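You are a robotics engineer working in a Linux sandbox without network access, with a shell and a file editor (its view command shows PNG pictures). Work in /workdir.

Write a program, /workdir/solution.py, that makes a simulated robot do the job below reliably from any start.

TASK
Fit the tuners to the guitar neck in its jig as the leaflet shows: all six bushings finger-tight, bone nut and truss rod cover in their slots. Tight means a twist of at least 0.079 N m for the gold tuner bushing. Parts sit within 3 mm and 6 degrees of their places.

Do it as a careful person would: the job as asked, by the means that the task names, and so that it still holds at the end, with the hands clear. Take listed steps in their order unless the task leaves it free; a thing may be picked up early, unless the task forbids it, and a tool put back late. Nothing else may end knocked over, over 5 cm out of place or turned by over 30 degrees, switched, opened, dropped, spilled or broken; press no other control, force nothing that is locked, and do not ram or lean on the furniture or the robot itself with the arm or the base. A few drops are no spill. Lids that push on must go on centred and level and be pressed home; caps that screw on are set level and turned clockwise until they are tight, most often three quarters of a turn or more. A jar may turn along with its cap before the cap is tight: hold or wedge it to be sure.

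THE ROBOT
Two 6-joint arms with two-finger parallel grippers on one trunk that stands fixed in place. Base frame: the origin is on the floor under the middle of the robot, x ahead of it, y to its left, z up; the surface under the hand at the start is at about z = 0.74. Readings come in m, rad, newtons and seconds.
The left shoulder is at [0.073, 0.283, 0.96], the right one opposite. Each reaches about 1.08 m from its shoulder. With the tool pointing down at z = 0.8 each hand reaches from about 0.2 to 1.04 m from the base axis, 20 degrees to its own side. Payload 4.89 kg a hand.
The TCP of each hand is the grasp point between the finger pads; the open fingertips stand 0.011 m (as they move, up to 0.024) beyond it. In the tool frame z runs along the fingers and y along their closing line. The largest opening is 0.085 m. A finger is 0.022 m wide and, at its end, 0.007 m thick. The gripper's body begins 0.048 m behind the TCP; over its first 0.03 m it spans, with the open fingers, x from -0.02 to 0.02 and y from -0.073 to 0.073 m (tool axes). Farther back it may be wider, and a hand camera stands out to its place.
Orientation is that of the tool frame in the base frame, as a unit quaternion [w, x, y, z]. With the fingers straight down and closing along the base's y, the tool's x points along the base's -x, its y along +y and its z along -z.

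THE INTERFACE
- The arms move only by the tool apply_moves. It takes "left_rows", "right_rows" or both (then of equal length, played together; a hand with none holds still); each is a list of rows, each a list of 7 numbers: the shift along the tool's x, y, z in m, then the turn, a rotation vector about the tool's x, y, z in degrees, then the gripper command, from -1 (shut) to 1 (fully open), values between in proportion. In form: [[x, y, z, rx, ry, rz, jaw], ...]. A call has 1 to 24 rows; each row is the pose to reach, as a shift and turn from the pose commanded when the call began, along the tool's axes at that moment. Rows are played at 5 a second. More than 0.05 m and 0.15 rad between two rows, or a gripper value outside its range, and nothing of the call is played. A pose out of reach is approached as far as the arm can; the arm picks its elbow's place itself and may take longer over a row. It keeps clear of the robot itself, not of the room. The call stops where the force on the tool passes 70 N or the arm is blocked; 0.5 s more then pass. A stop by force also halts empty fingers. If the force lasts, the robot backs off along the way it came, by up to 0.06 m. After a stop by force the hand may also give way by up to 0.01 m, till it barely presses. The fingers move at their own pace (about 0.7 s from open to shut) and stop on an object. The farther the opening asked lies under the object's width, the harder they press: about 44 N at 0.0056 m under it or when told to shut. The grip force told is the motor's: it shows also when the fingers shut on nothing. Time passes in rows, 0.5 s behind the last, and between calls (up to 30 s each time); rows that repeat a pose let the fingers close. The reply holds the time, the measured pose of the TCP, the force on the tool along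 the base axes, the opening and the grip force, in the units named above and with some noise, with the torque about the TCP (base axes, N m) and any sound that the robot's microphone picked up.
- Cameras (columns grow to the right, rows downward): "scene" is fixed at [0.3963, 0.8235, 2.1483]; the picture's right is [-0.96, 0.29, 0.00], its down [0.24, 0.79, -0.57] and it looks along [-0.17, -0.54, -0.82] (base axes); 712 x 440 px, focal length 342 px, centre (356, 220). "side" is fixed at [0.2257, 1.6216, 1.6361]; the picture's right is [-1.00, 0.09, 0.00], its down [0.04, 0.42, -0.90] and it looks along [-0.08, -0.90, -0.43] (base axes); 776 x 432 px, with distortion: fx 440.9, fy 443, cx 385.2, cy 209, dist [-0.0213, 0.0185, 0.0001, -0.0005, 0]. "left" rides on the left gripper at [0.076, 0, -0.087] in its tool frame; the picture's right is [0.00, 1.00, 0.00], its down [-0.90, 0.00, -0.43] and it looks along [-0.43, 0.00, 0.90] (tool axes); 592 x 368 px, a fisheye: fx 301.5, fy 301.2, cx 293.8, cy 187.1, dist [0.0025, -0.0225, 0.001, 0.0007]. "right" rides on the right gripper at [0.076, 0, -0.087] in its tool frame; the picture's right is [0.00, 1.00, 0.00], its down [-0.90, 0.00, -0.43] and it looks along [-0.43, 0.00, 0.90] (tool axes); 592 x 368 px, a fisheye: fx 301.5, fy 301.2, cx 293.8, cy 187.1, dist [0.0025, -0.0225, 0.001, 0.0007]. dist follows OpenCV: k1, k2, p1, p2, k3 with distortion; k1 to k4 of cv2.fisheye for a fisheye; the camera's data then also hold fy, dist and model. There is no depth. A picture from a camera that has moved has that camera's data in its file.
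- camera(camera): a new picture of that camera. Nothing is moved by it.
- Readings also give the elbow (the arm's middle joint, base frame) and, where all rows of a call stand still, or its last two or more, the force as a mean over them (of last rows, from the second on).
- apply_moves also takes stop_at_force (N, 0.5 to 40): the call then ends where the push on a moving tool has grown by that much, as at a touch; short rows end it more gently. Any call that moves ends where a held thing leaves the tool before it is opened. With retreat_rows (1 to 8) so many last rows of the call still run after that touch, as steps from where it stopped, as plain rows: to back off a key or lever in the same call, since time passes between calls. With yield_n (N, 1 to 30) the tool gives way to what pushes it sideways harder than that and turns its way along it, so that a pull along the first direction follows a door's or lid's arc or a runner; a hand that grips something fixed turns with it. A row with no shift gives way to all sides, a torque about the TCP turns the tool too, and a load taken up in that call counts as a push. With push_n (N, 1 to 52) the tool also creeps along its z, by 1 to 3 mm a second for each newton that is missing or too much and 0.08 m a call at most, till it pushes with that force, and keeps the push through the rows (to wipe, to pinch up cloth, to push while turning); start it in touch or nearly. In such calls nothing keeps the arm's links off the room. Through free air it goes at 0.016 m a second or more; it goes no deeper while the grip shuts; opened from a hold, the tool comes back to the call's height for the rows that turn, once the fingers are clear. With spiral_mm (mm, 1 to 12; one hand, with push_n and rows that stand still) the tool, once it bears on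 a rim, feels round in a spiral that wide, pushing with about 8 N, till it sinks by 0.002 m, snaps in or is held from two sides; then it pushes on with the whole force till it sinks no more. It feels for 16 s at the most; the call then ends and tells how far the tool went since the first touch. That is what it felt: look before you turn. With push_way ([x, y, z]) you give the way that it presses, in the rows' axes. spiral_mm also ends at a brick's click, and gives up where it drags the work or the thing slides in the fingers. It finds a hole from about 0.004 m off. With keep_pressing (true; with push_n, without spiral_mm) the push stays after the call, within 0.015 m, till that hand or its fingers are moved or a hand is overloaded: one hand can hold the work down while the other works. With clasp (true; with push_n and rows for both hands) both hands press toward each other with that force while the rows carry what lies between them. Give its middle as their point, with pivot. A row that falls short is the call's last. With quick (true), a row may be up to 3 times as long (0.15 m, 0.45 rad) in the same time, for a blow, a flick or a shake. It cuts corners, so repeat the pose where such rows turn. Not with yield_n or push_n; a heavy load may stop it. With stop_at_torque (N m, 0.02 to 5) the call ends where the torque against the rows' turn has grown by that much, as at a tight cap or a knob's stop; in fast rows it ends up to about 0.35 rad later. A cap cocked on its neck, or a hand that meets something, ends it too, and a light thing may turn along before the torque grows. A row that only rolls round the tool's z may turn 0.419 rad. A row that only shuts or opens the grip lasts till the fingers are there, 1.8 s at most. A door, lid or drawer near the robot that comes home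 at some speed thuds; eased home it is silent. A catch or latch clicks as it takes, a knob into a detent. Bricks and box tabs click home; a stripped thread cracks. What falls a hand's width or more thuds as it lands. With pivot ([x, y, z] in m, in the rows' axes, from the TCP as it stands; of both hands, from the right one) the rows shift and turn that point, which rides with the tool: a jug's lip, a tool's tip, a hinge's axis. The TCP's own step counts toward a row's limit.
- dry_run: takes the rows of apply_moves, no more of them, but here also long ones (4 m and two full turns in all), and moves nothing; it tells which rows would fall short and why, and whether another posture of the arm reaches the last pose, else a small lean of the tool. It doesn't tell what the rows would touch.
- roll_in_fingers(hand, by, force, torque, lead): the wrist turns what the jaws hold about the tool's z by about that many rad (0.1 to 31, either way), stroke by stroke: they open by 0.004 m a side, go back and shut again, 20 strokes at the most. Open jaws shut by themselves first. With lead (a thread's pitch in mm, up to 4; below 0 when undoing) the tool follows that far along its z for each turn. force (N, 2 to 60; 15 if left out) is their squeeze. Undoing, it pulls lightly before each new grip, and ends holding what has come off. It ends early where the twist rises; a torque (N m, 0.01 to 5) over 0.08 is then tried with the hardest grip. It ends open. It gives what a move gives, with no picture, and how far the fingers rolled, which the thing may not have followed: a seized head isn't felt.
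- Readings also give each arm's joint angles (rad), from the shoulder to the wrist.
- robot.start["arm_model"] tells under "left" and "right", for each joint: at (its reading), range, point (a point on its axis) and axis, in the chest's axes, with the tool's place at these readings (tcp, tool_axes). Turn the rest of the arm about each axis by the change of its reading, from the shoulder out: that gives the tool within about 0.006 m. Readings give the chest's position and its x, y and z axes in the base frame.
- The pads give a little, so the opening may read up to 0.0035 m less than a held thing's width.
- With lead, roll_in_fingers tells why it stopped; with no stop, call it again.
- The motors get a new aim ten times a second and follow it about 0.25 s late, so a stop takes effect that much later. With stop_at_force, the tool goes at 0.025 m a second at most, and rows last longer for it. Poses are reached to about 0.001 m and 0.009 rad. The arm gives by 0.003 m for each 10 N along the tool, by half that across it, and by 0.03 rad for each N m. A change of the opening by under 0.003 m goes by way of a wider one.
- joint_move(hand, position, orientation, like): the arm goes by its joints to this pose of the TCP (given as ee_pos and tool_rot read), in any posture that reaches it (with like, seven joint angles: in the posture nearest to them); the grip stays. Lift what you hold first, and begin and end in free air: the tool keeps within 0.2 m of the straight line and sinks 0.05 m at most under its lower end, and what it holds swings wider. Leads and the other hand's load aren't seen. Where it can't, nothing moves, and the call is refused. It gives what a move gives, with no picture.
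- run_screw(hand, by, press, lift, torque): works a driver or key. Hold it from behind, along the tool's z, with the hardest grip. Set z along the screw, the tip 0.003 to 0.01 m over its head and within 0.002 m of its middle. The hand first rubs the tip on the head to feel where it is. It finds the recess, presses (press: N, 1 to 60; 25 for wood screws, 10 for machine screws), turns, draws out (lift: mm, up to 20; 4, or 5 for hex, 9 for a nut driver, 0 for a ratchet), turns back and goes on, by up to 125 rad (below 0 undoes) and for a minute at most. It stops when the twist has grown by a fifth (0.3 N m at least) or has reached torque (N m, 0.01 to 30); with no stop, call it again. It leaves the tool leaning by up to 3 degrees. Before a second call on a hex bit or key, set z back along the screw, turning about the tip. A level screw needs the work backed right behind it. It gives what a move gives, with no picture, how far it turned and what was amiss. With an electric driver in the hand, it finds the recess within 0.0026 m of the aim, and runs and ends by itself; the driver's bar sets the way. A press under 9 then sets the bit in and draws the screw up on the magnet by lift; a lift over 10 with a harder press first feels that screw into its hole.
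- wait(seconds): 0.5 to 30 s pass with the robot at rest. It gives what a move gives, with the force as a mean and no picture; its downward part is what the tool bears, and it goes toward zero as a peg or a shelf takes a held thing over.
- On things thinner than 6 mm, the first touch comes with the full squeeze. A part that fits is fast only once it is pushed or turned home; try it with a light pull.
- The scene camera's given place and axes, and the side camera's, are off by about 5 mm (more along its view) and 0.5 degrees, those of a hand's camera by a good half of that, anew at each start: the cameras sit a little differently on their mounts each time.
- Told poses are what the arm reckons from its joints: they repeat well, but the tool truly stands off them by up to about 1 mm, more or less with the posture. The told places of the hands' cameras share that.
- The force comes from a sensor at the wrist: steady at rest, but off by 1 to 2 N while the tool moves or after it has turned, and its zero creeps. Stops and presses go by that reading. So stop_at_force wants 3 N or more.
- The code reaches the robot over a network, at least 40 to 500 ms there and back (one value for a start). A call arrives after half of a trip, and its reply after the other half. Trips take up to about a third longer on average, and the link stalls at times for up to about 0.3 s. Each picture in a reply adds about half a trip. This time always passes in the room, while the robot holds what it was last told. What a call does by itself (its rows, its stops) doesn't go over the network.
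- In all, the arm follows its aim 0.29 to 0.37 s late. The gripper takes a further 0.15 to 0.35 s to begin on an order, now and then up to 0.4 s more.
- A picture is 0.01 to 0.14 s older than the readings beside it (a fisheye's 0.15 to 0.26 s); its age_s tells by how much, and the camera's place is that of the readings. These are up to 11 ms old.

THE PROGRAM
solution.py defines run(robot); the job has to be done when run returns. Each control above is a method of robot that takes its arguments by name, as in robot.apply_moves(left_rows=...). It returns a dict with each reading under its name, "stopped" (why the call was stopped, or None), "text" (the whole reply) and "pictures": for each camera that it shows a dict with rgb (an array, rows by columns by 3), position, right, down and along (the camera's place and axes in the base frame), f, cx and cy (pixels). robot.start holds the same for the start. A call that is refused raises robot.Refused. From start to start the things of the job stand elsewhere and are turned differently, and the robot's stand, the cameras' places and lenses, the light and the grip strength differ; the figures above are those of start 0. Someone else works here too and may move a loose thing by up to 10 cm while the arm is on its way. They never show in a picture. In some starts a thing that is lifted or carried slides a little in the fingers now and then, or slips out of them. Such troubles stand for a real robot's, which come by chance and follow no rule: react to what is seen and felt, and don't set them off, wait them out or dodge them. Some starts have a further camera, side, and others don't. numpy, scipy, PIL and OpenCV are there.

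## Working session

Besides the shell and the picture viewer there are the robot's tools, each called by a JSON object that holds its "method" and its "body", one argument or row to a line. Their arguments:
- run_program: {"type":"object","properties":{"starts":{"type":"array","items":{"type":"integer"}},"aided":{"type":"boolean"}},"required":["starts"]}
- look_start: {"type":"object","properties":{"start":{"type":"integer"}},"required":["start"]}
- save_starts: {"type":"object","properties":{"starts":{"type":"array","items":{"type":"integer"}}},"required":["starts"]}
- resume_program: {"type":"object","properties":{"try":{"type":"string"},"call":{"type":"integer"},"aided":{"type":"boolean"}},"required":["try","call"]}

Start 0 reads:
time: 0.0
left_ee_pos: [0.5351, 0.3306, 1.0116]
left_tool_rot: [0.0, 0.0, 1.0, 0.0]
left_wrist_force: [0.0, 0.0, 0.0]
left_torque: [0.0, 0.0, 0.0]
left_opening: 0.085
left_finger_force: 0.1
left_joint angles: [-0.094, -0.01, 0.0, 1.923, 1.913, 1.571, -0.094]
left_elbow: [0.0561, 0.4129, 1.3851]
right_ee_pos: [0.5724, -0.2025, 1.0257]
right_tool_rot: [0.0, 0.0, 1.0, 0.0]
right_wrist_force: [0.0, 0.0, 0.0]
right_torque: [0.0, 0.0, 0.0]
right_opening: 0.085
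right_finger_force: 0.1
right_joint angles: [0.159, 0.154, 0.0, 1.709, 1.862, 1.571, 0.157]
right_elbow: [0.1231, -0.4029, 1.38]
chest position: [0.0001, -0.0001, 0.9599]
chest axes: [[1.0, 0.0, 0.0], [0.0, 1.0, 0.0], [0.0, 0.0, 1.0]]
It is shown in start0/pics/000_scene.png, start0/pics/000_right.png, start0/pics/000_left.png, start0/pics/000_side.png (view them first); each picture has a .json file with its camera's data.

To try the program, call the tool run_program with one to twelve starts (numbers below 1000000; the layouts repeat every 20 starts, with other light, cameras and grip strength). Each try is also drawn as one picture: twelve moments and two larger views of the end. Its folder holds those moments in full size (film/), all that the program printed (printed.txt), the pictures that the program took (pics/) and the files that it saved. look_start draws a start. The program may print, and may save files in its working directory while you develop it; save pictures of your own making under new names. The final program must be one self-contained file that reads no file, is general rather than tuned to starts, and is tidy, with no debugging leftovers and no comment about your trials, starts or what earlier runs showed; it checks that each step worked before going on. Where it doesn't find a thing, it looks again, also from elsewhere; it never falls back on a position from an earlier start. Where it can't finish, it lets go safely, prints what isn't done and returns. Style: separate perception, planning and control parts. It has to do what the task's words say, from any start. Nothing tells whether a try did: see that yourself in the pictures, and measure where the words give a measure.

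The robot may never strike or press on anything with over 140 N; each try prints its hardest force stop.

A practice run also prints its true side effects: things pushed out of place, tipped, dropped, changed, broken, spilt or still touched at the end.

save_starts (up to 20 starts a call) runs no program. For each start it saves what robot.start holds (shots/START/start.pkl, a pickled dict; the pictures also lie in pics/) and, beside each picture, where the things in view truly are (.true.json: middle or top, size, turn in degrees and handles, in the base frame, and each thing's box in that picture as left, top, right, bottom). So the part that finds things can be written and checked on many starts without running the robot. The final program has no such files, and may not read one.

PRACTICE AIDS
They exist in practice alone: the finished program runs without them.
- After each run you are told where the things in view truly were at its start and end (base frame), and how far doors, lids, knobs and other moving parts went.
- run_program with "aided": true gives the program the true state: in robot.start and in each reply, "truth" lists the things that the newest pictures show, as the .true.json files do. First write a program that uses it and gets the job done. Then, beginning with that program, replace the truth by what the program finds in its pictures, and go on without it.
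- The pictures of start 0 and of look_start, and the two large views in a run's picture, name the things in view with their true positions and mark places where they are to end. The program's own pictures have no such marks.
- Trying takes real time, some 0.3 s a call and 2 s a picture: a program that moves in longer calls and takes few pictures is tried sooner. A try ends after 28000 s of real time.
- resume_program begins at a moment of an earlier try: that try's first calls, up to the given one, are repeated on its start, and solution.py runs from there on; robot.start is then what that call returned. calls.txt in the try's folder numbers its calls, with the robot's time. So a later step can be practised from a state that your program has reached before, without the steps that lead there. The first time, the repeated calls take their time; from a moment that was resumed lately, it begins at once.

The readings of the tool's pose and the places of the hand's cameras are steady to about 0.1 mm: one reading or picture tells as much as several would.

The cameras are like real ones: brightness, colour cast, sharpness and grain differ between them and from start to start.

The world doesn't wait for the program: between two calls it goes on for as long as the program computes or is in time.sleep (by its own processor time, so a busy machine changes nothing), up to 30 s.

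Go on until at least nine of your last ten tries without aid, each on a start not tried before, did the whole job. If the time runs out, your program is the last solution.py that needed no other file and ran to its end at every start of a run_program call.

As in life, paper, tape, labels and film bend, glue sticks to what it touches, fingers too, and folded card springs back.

```bash
cd /workdir; ls -laR . | head -50; nproc; free -g; python3 -c "import numpy, scipy, cv2, PIL; print(numpy.__version__, scipy.__version__, cv2.__version__, PIL.__version__)"; python3 --version
```

```text
.:
total 16
drwxr-xr-x  4 agent agent 4096 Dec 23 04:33 .
drwxr-xr-x 22 root  root  4096 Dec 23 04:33 ..
drwxr-xr-x  2 agent agent 4096 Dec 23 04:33 pics
drwxr-xr-x  3 agent agent 4096 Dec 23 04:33 start0

./pics:
total 8
drwxr-xr-x 2 agent agent 4096 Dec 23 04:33 .
drwxr-xr-x 4 agent agent 4096 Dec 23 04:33 ..

./start0:
total 12
drwxr-xr-x 3 agent agent 4096 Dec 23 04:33 .
drwxr-xr-x 4 agent agent 4096 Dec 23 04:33 ..
drwxr-xr-x 2 agent agent 4096 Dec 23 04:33 pics

./start0/pics:
total 1596
drwxr-xr-x 2 agent agent   4096 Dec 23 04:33 .
drwxr-xr-x 3 agent agent   4096 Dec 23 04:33 ..
-rw-r--r-- 1 agent agent    264 Jan  1  1970 000_left.json
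-rw-r--r-- 1 agent agent 312470 Jan  1  1970 000_left.png
-rw-r--r-- 1 agent agent    268 Jan  1  1970 000_right.json
-rw-r--r-- 1 agent agent 294458 Jan  1  1970 000_right.png
-rw-r--r-- 1 agent agent    197 Jan  1  1970 000_scene.json
-rw-r--r-- 1 agent agent 532040 Jan  1  1970 000_scene.png
-rw-r--r-- 1 agent agent    275 Jan  1  1970 000_side.json
-rw-r--r-- 1 agent agent 466662 Jan  1  1970 000_side.png
2
               total        used        free      shared  buff/cache   available
Mem:               3           0           3           0           0           3
Swap:              0           0           0
2.3.5 1.16.1 4.12.0 12.3.0
Python 3.13.15
```

View /workdir/start0/pics/000_scene.png

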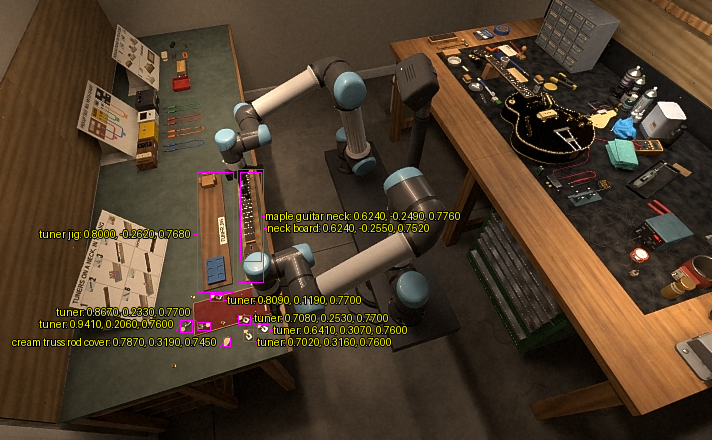

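View /workdir/start0/pics/000_right.png

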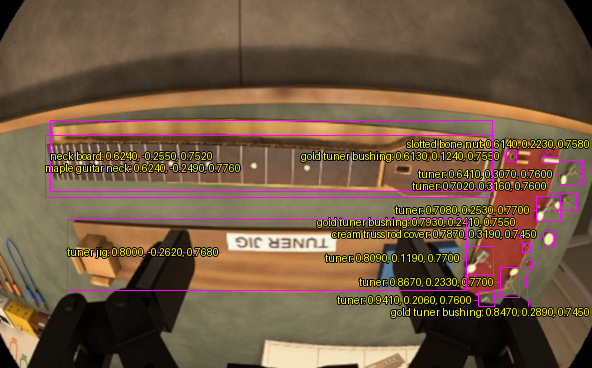

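View /workdir/start0/pics/000_left.png

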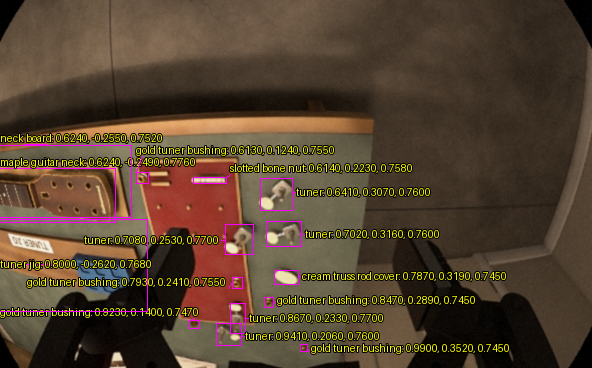

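View /workdir/start0/pics/000_side.png

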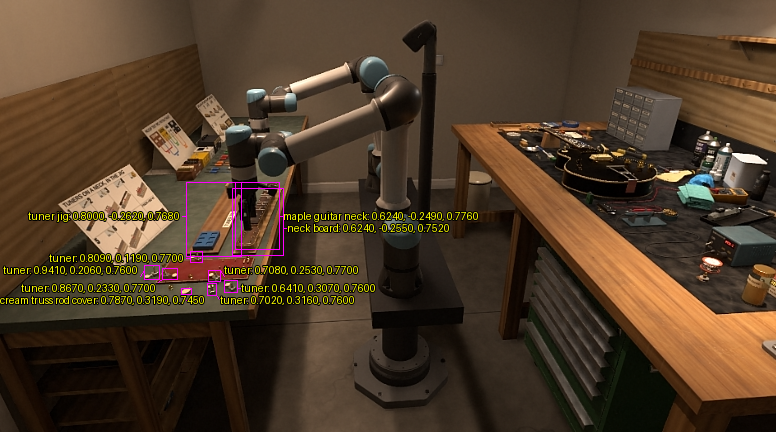

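{"method": "save_starts", "body": {
  "starts": [0,1,2,3,4,5,6,7,8,9,10,11,12,13,14,15,16,17,18,19]
}}

```text
shots/0: start.pkl, pics/000_scene.true.json, pics/000_right.true.json, pics/000_left.true.json, pics/000_side.true.json
shots/1: start.pkl, pics/000_scene.true.json, pics/000_right.true.json, pics/000_left.true.json, pics/000_side.true.json
shots/2: start.pkl, pics/000_scene.true.json, pics/000_right.true.json, pics/000_left.true.json, pics/000_side.true.json
shots/3: start.pkl, pics/000_scene.true.json, pics/000_right.true.json, pics/000_left.true.json, pics/000_side.true.json
shots/4: start.pkl, pics/000_scene.true.json, pics/000_right.true.json, pics/000_left.true.json, pics/000_side.true.json
shots/5: start.pkl, pics/000_scene.true.json, pics/000_right.true.json, pics/000_left.true.json, pics/000_side.true.json
shots/6: start.pkl, pics/000_scene.true.json, pics/000_right.true.json, pics/000_left.true.json, pics/000_side.true.json
shots/7: start.pkl, pics/000_scene.true.json, pics/000_right.true.json, pics/000_left.true.json, pics/000_side.true.json
shots/8: start.pkl, pics/000_scene.true.json, pics/000_right.true.json, pics/000_left.true.json, pics/000_side.true.json
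shots/9: start.pkl, pics/000_scene.true.json, pics/000_right.true.json, pics/000_left.true.json, pics/000_side.true.json
shots/10: start.pkl, pics/000_scene.true.json, pics/000_right.true.json, pics/000_left.true.json, pics/000_side.true.json
shots/11: start.pkl, pics/000_scene.true.json, pics/000_right.true.json, pics/000_left.true.json, pics/000_side.true.json
shots/12: start.pkl, pics/000_scene.true.json, pics/000_right.true.json, pics/000_left.true.json, pics/000_side.true.json
shots/13: start.pkl, pics/000_scene.true.json, pics/000_right.true.json, pics/000_left.true.json, pics/000_side.true.json
shots/14: start.pkl, pics/000_scene.true.json, pics/000_right.true.json, pics/000_left.true.json, pics/000_side.true.json
shots/15: start.pkl, pics/000_scene.true.json, pics/000_right.true.json, pics/000_left.true.json, pics/000_side.true.json
shots/16: start.pkl, pics/000_scene.true.json, pics/000_right.true.json, pics/000_left.true.json, pics/000_side.true.json
shots/17: start.pkl, pics/000_scene.true.json, pics/000_right.true.json, pics/000_left.true.json, pics/000_side.true.json
shots/18: start.pkl, pics/000_scene.true.json, pics/000_right.true.json, pics/000_left.true.json, pics/000_side.true.json
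shots/19: start.pkl, pics/000_scene.true.json, pics/000_right.true.json, pics/000_left.true.json, pics/000_side.true.json
```

```bash
cd /workdir; cat start0/pics/*.json; ls -R shots | head -40
```

```text
{"position": [0.458, 0.331, 1.0979], "right": [0.0017, 1.0, 0.001], "down": [0.902, -0.002, 0.4317], "along": [0.4317, 0.0003, -0.902], "f": 301.5, "cx": 293.8, "cy": 187.1, "fy": 301.2, "dist": [0.0025, -0.0225, 0.001, 0.0007], "model": "fisheye", "age_s": 0.197}{"position": [0.4953, -0.2018, 1.1118], "right": [0.001, 1.0, 0.0012], "down": [0.9019, -0.0015, 0.432], "along": [0.432, 0.0007, -0.9019], "f": 301.5, "cx": 293.8, "cy": 187.1, "fy": 301.2, "dist": [0.0025, -0.0225, 0.001, 0.0007], "model": "fisheye", "age_s": 0.191}{"position": [0.3963, 0.8235, 2.1483], "right": [-0.9564, 0.2919, 0.0], "down": [0.2407, 0.7885, -0.566], "along": [-0.1652, -0.5414, -0.8244], "f": 342.3, "cx": 356.0, "cy": 220.0, "age_s": 0.033}{"position": [0.2257, 1.6216, 1.6361], "right": [-0.9958, 0.0917, 0.0], "down": [0.039, 0.4238, -0.9049], "along": [-0.083, -0.9011, -0.4256], "f": 440.9, "cx": 385.2, "cy": 209.0, "fy": 443.0, "dist": [-0.0213, 0.0185, 0.0001, -0.0005, 0], "model": "radial", "age_s": 0.024}shots:
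0
1
10
11
12
13
14
15
16
17
18
19
2
3
4
5
6
7
8
9

shots/0:
pics
start.pkl

shots/0/pics:
000_left.json
000_left.png
000_left.true.json
000_right.json
000_right.png
000_right.true.json
000_scene.json
000_scene.png
000_scene.true.json
000_side.json
000_side.png
000_side.true.json
```

```bash
cd /workdir; cat shots/0/pics/000_scene.true.json; echo; cat shots/0/pics/000_left.true.json; echo; python3 -c "
import pickle
s=pickle.load(open('shots/0/start.pkl','rb'))
for k,v in s.items():
    if k=='pictures':
        for c,p in v.items(): print(c,{a:(b if a!='rgb' else b.shape) for a,b in p.items()})
    else: print(k,':',v)
"
```

```text
{"time_s": 0.0, "things": [{"name": "maple guitar neck", "centre": [0.624, -0.249, 0.776], "size": [0.642, 0.075, 0.025], "yaw": -92.0, "tilt": 0, "foot_top_z": [0.764, 0.789], "box": [240, 172, 261, 261]}, {"name": "tuner", "centre": [0.641, 0.307, 0.76], "size": [0.02, 0.048, 0.04], "yaw": 45.0, "tilt": 0, "foot_top_z": [0.74, 0.78], "box": [257, 324, 269, 333]}, {"name": "tuner", "centre": [0.809, 0.119, 0.77], "size": [0.02, 0.048, 0.04], "yaw": 60.0, "tilt": 0, "foot_top_z": [0.75, 0.79], "box": [210, 294, 223, 301]}, {"name": "tuner", "centre": [0.708, 0.253, 0.77], "size": [0.02, 0.048, 0.04], "yaw": 52.0, "tilt": 0, "foot_top_z": [0.75, 0.79], "box": [238, 315, 250, 324]}, {"name": "tuner", "centre": [0.867, 0.233, 0.77], "size": [0.02, 0.048, 0.04], "yaw": -90.0, "tilt": 0, "foot_top_z": [0.75, 0.79], "box": [197, 322, 210, 330]}, {"name": "tuner", "centre": [0.702, 0.316, 0.76], "size": [0.02, 0.048, 0.04], "yaw": 24.0, "tilt": 0, "foot_top_z": [0.74, 0.78], "box": [243, 329, 253, 341]}, {"name": "tuner", "centre": [0.941, 0.206, 0.76], "size": [0.02, 0.048, 0.04], "yaw": 135.0, "tilt": 0, "foot_top_z": [0.74, 0.78], "box": [180,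 320, 192, 332]}, {"name": "slotted bone nut", "centre": [0.614, 0.223, 0.758], "size": [0.006, 0.043, 0.009], "yaw": 0.0, "tilt": 0, "foot_top_z": [0.754, 0.763]}, {"name": "cream truss rod cover", "centre": [0.787, 0.319, 0.745], "size": [0.038, 0.024, 0.01], "yaw": 58.0, "tilt": 0, "foot_top_z": [0.74, 0.75], "box": [223, 337, 230, 346]}, {"name": "gold tuner bushing", "centre": [0.99, 0.352, 0.745], "size": [0.015, 0.015, 0.011], "yaw": -146.0, "tilt": 0, "foot_top_z": [0.74, 0.751]}, {"name": "gold tuner bushing", "centre": [0.613, 0.124, 0.755], "size": [0.015, 0.015, 0.011], "yaw": -104.0, "tilt": 0, "foot_top_z": [0.75, 0.761]}, {"name": "gold tuner bushing", "centre": [0.793, 0.241, 0.755], "size": [0.015, 0.015, 0.011], "yaw": 19.0, "tilt": 0, "foot_top_z": [0.75, 0.761]}, {"name": "gold tuner bushing", "centre": [0.847, 0.289, 0.745], "size": [0.015, 0.015, 0.011], "yaw": -61.0, "tilt": 0, "foot_top_z": [0.74, 0.751]}, {"name": "gold tuner bushing", "centre": [0.923, 0.14, 0.747], "size": [0.015, 0.015, 0.011], "yaw": 5.0, "tilt": 102, "foot_top_z": [0.739, 0.756]}, {"name": "neck board", "centre": [0.624, -0.255, 0.752], "size": [0.67, 0.09, 0.024], "yaw": -92.0, "tilt": 0, "foot_top_z": [0.74, 0.764], "box": [237, 169, 263, 282]}, {"name": "tuner jig", "centre": [0.8, -0.262, 0.768], "size": [0.67, 0.124, 0.056], "yaw": -90.0, "tilt": 0, "foot_top_z": [0.74, 0.796], "box": [197, 172, 233, 292]}]}
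{"time_s": 0.0, "things": [{"name": "maple guitar neck", "centre": [0.624, -0.249, 0.776], "size": [0.642, 0.075, 0.025], "yaw": -92.0, "tilt": 0, "foot_top_z": [0.764, 0.789], "box": [-38, 168, 115, 222]}, {"name": "tuner", "centre": [0.641, 0.307, 0.76], "size": [0.02, 0.048, 0.04], "yaw": 45.0, "tilt": 0, "foot_top_z": [0.74, 0.78], "box": [260, 178, 292, 210]}, {"name": "tuner", "centre": [0.809, 0.119, 0.77], "size": [0.02, 0.048, 0.04], "yaw": 60.0, "tilt": 0, "foot_top_z": [0.75, 0.79]}, {"name": "tuner", "centre": [0.708, 0.253, 0.77], "size": [0.02, 0.048, 0.04], "yaw": 52.0, "tilt": 0, "foot_top_z": [0.75, 0.79], "box": [225, 224, 253, 254]}, {"name": "tuner", "centre": [0.867, 0.233, 0.77], "size": [0.02, 0.048, 0.04], "yaw": -90.0, "tilt": 0, "foot_top_z": [0.75, 0.79], "box": [230, 303, 245, 333]}, {"name": "tuner", "centre": [0.702, 0.316, 0.76], "size": [0.02, 0.048, 0.04], "yaw": 24.0, "tilt": 0, "foot_top_z": [0.74, 0.78], "box": [266, 221, 301, 246]}, {"name": "tuner", "centre": [0.941, 0.206, 0.76], "size": [0.02, 0.048, 0.04], "yaw": 135.0, "tilt": 0, "foot_top_z": [0.74, 0.78], "box": [216, 323, 241, 345]}, {"name": "slotted bone nut", "centre": [0.614, 0.223, 0.758], "size": [0.006, 0.043, 0.009], "yaw": 0.0, "tilt": 0, "foot_top_z": [0.754, 0.763], "box": [193, 177, 226, 183]}, {"name": "cream truss rod cover", "centre": [0.787, 0.319, 0.745], "size": [0.038, 0.024, 0.01], "yaw": 58.0, "tilt": 0, "foot_top_z": [0.74, 0.75], "box": [274, 270, 298, 284]}, {"name": "gold tuner bushing", "centre": [0.99, 0.352, 0.745], "size": [0.015, 0.015, 0.011], "yaw": -146.0, "tilt": 0, "foot_top_z": [0.74, 0.751], "box": [300, 344, 307, 351]}, {"name": "gold tuner bushing", "centre": [0.613, 0.124, 0.755], "size": [0.015, 0.015, 0.011], "yaw": -104.0, "tilt": 0,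 "foot_top_z": [0.75, 0.761], "box": [136, 172, 148, 183]}, {"name": "gold tuner bushing", "centre": [0.793, 0.241, 0.755], "size": [0.015, 0.015, 0.011], "yaw": 19.0, "tilt": 0, "foot_top_z": [0.75, 0.761], "box": [232, 277, 242, 288]}, {"name": "gold tuner bushing", "centre": [0.847, 0.289, 0.745], "size": [0.015, 0.015, 0.011], "yaw": -61.0, "tilt": 0, "foot_top_z": [0.74, 0.751], "box": [264, 297, 273, 307]}, {"name": "gold tuner bushing", "centre": [0.923, 0.14, 0.747], "size": [0.015, 0.015, 0.011], "yaw": 5.0, "tilt": 102, "foot_top_z": [0.739, 0.756], "box": [189, 320, 199, 328]}, {"name": "neck board", "centre": [0.624, -0.255, 0.752], "size": [0.67, 0.09, 0.024], "yaw": -92.0, "tilt": 0, "foot_top_z": [0.74, 0.764], "box": [-38, 145, 131, 217]}, {"name": "tuner jig", "centre": [0.8, -0.262, 0.768], "size": [0.67, 0.124, 0.056], "yaw": -90.0, "tilt": 0, "foot_top_z": [0.74, 0.796], "box": [-37, 219, 147, 311]}]}
stopped : None
text : time: 0.0
left_ee_pos: [0.5351, 0.3306, 1.0116]
left_tool_rot: [0.0, 0.0, 1.0, 0.0]
left_wrist_force: [0.0, 0.0, 0.0]
left_torque: [0.0, 0.0, 0.0]
left_opening: 0.085
left_finger_force: 0.1
left_joint angles: [-0.094, -0.01, 0.0, 1.923, 1.913, 1.571, -0.094]
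left_elbow: [0.0561, 0.4129, 1.3851]
right_ee_pos: [0.5724, -0.2025, 1.0257]
right_tool_rot: [0.0, 0.0, 1.0, 0.0]
right_wrist_force: [0.0, 0.0, 0.0]
right_torque: [0.0, 0.0, 0.0]
right_opening: 0.085
right_finger_force: 0.1
right_joint angles: [0.159, 0.154, 0.0, 1.709, 1.862, 1.571, 0.157]
right_elbow: [0.1231, -0.4029, 1.38]
chest position: [0.0001, -0.0001, 0.9599]
chest axes: [[1.0, 0.0, 0.0], [0.0, 1.0, 0.0], [0.0, 0.0, 1.0]]
time : 0.0
left_ee_pos : [0.5351, 0.3306, 1.0116]
left_tool_rot : [0.0, 0.0, 1.0, 0.0]
left_wrist_force : [0.0, 0.0, 0.0]
left_torque : [0.0, 0.0, 0.0]
left_opening : 0.085
left_finger_force : 0.1
left_joint angles : [-0.094, -0.01, 0.0, 1.923, 1.913, 1.571, -0.094]
left_elbow : [0.0561, 0.4129, 1.3851]
right_ee_pos : [0.5724, -0.2025, 1.0257]
right_tool_rot : [0.0, 0.0, 1.0, 0.0]
right_wrist_force : [0.0, 0.0, 0.0]
right_torque : [0.0, 0.0, 0.0]
right_opening : 0.085
right_finger_force : 0.1
right_joint angles : [0.159, 0.154, 0.0, 1.709, 1.862, 1.571, 0.157]
right_elbow : [0.1231, -0.4029, 1.38]
chest position : [0.0001, -0.0001, 0.9599]
chest axes : [[1.0, 0.0, 0.0], [0.0, 1.0, 0.0], [0.0, 0.0, 1.0]]
scene {'position': array([0.3963, 0.8235, 2.1483]), 'right': array([-0.9564,  0.2919,  0.    ]), 'down': array([ 0.2407,  0.7885, -0.566 ]), 'along': array([-0.1652, -0.5414, -0.8244]), 'f': 342.3, 'cx': 356.0, 'cy': 220.0, 'age_s': 0.033, 'rgb': (440, 712, 3)}
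right {'position': array([ 0.4953, -0.2018,  1.1118]), 'right': array([0.001 , 1.    , 0.0012]), 'down': array([ 0.9019, -0.0015,  0.432 ]), 'along': array([ 4.320e-01,  7.000e-04, -9.019e-01]), 'f': 301.5, 'cx': 293.8, 'cy': 187.1, 'fy': 301.2, 'dist': array([ 0.0025, -0.0225,  0.001 ,  0.0007]), 'model': 'fisheye', 'age_s': 0.191, 'rgb': (368, 592, 3)}
left {'position': array([0.458 , 0.331 , 1.0979]), 'right': array([0.0017, 1.    , 0.001 ]), 'down': array([ 0.902 , -0.002 ,  0.4317]), 'along': array([ 4.317e-01,  3.000e-04, -9.020e-01]), 'f': 301.5, 'cx': 293.8, 'cy': 187.1, 'fy': 301.2, 'dist': array([ 0.0025, -0.0225,  0.001 ,  0.0007]), 'model': 'fisheye', 'age_s': 0.197, 'rgb': (368, 592, 3)}
side {'position': array([0.2257, 1.6216, 1.6361]), 'right': array([-0.9958,  0.0917,  0.    ]), 'down': array([ 0.039 ,  0.4238, -0.9049]), 'along': array([-0.083 , -0.9011, -0.4256]), 'f': 440.9, 'cx': 385.2, 'cy': 209.0, 'fy': 443.0, 'dist': array([-0.0213,  0.0185,  0.0001, -0.0005,  0.    ]), 'model': 'radial', 'age_s': 0.024, 'rgb': (432, 776, 3)}
arm_model : {'left': {'at': [-0.09442, -0.01117, 0.0, 1.9237, 1.91253, 1.5708, -0.09425], 'range': [[-2.96706, 2.96706], [-1.65806, 1.95477], [0.0, 0.0], [0.03491, 2.86234], [-1.15192, 4.76475], [-2.96706, 2.96706], [-3.05433, 3.05433]], 'point': [[0.06, 0.42, 0.0], [0.073, 0.2826, 0.0], [0.073, 0.2826, 0.0], [0.056, 0.4126, 0.425], [0.4236, 0.4474, 0.2936], [0.4356, 0.321, 0.2936], [0.5352, 0.3304, 0.1936]], 'axis': [[0.0, 0.0, -1.0], [-0.0943, 0.9955, 0.0], [0.0, 0.0, 0.0], [-0.0943, 0.9955, 0.0], [0.0943, -0.9955, 0.0], [0.9955, 0.0943, -0.0001], [0.0001, 0.0001, 1.0]], 'slides': [False, False, False, False, False, False, False], 'tcp': [0.5351, 0.3304, 0.0515], 'tool_axes': [[-1.0, -0.0001, 0.0001], [-0.0001, 1.0, -0.0001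], [-0.0001, -0.0001, -1.0]]}, 'right': {'at': [0.15813, 0.15272, 0.0, 1.7085, 1.86157, 1.57097, 0.15743], 'range': [[-2.96706, 2.96706], [-1.65806, 1.95477], [0.0, 0.0], [0.03491, 2.86234], [-1.15192, 4.76475], [-2.96706, 2.96706], [-3.05433, 3.05433]], 'point': [[0.06, -0.42, 0.0], [0.0383, -0.2837, 0.0], [0.0383, -0.2837, 0.0], [0.1228, -0.4029, 0.42], [0.4937, -0.3437, 0.3078], [0.4737, -0.2183, 0.3078], [0.5724, -0.2026, 0.2078]], 'axis': [[0.0, 0.0, 1.0], [-0.1575, 0.9875, 0.0], [0.0, 0.0, 0.0], [-0.1575, 0.9875, 0.0], [0.1575, -0.9875, 0.0], [-0.9875, -0.1575, -0.0002], [0.0002, -0.0001, -1.0]], 'slides': [False, False, False, False, False, False, False], 'tcp': [0.5725, -0.2026, 0.0657], 'tool_axes': [[-1.0, -0.0008, -0.0002], [-0.0008, 1.0, -0.0001], [0.0002, -0.0001, -1.0]]}}
```

```bash
cd /workdir; mkdir -p tmp; cat > tmp/up.py <<'E'
import sys,cv2
# up.py in out scale [x0 y0 x1 y1]
a=sys.argv
im=cv2.imread(a[1]); s=float(a[3])
if len(a)>4:
    x0,y0,x1,y1=map(int,a[4:8]); im=im[y0:y1,x0:x1]
cv2.imwrite(a[2],cv2.resize(im,None,fx=s,fy=s,interpolation=cv2.INTER_CUBIC))
E
python3 tmp/up.py shots/0/pics/000_left.png tmp/a.png 4 0 100 380 368
python3 tmp/up.py shots/0/pics/000_right.png tmp/b.png 2.6 
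python3 tmp/up.py shots/0/pics/000_side.png tmp/c.png 6 40 140 300 310
```

```text
(no output)
```

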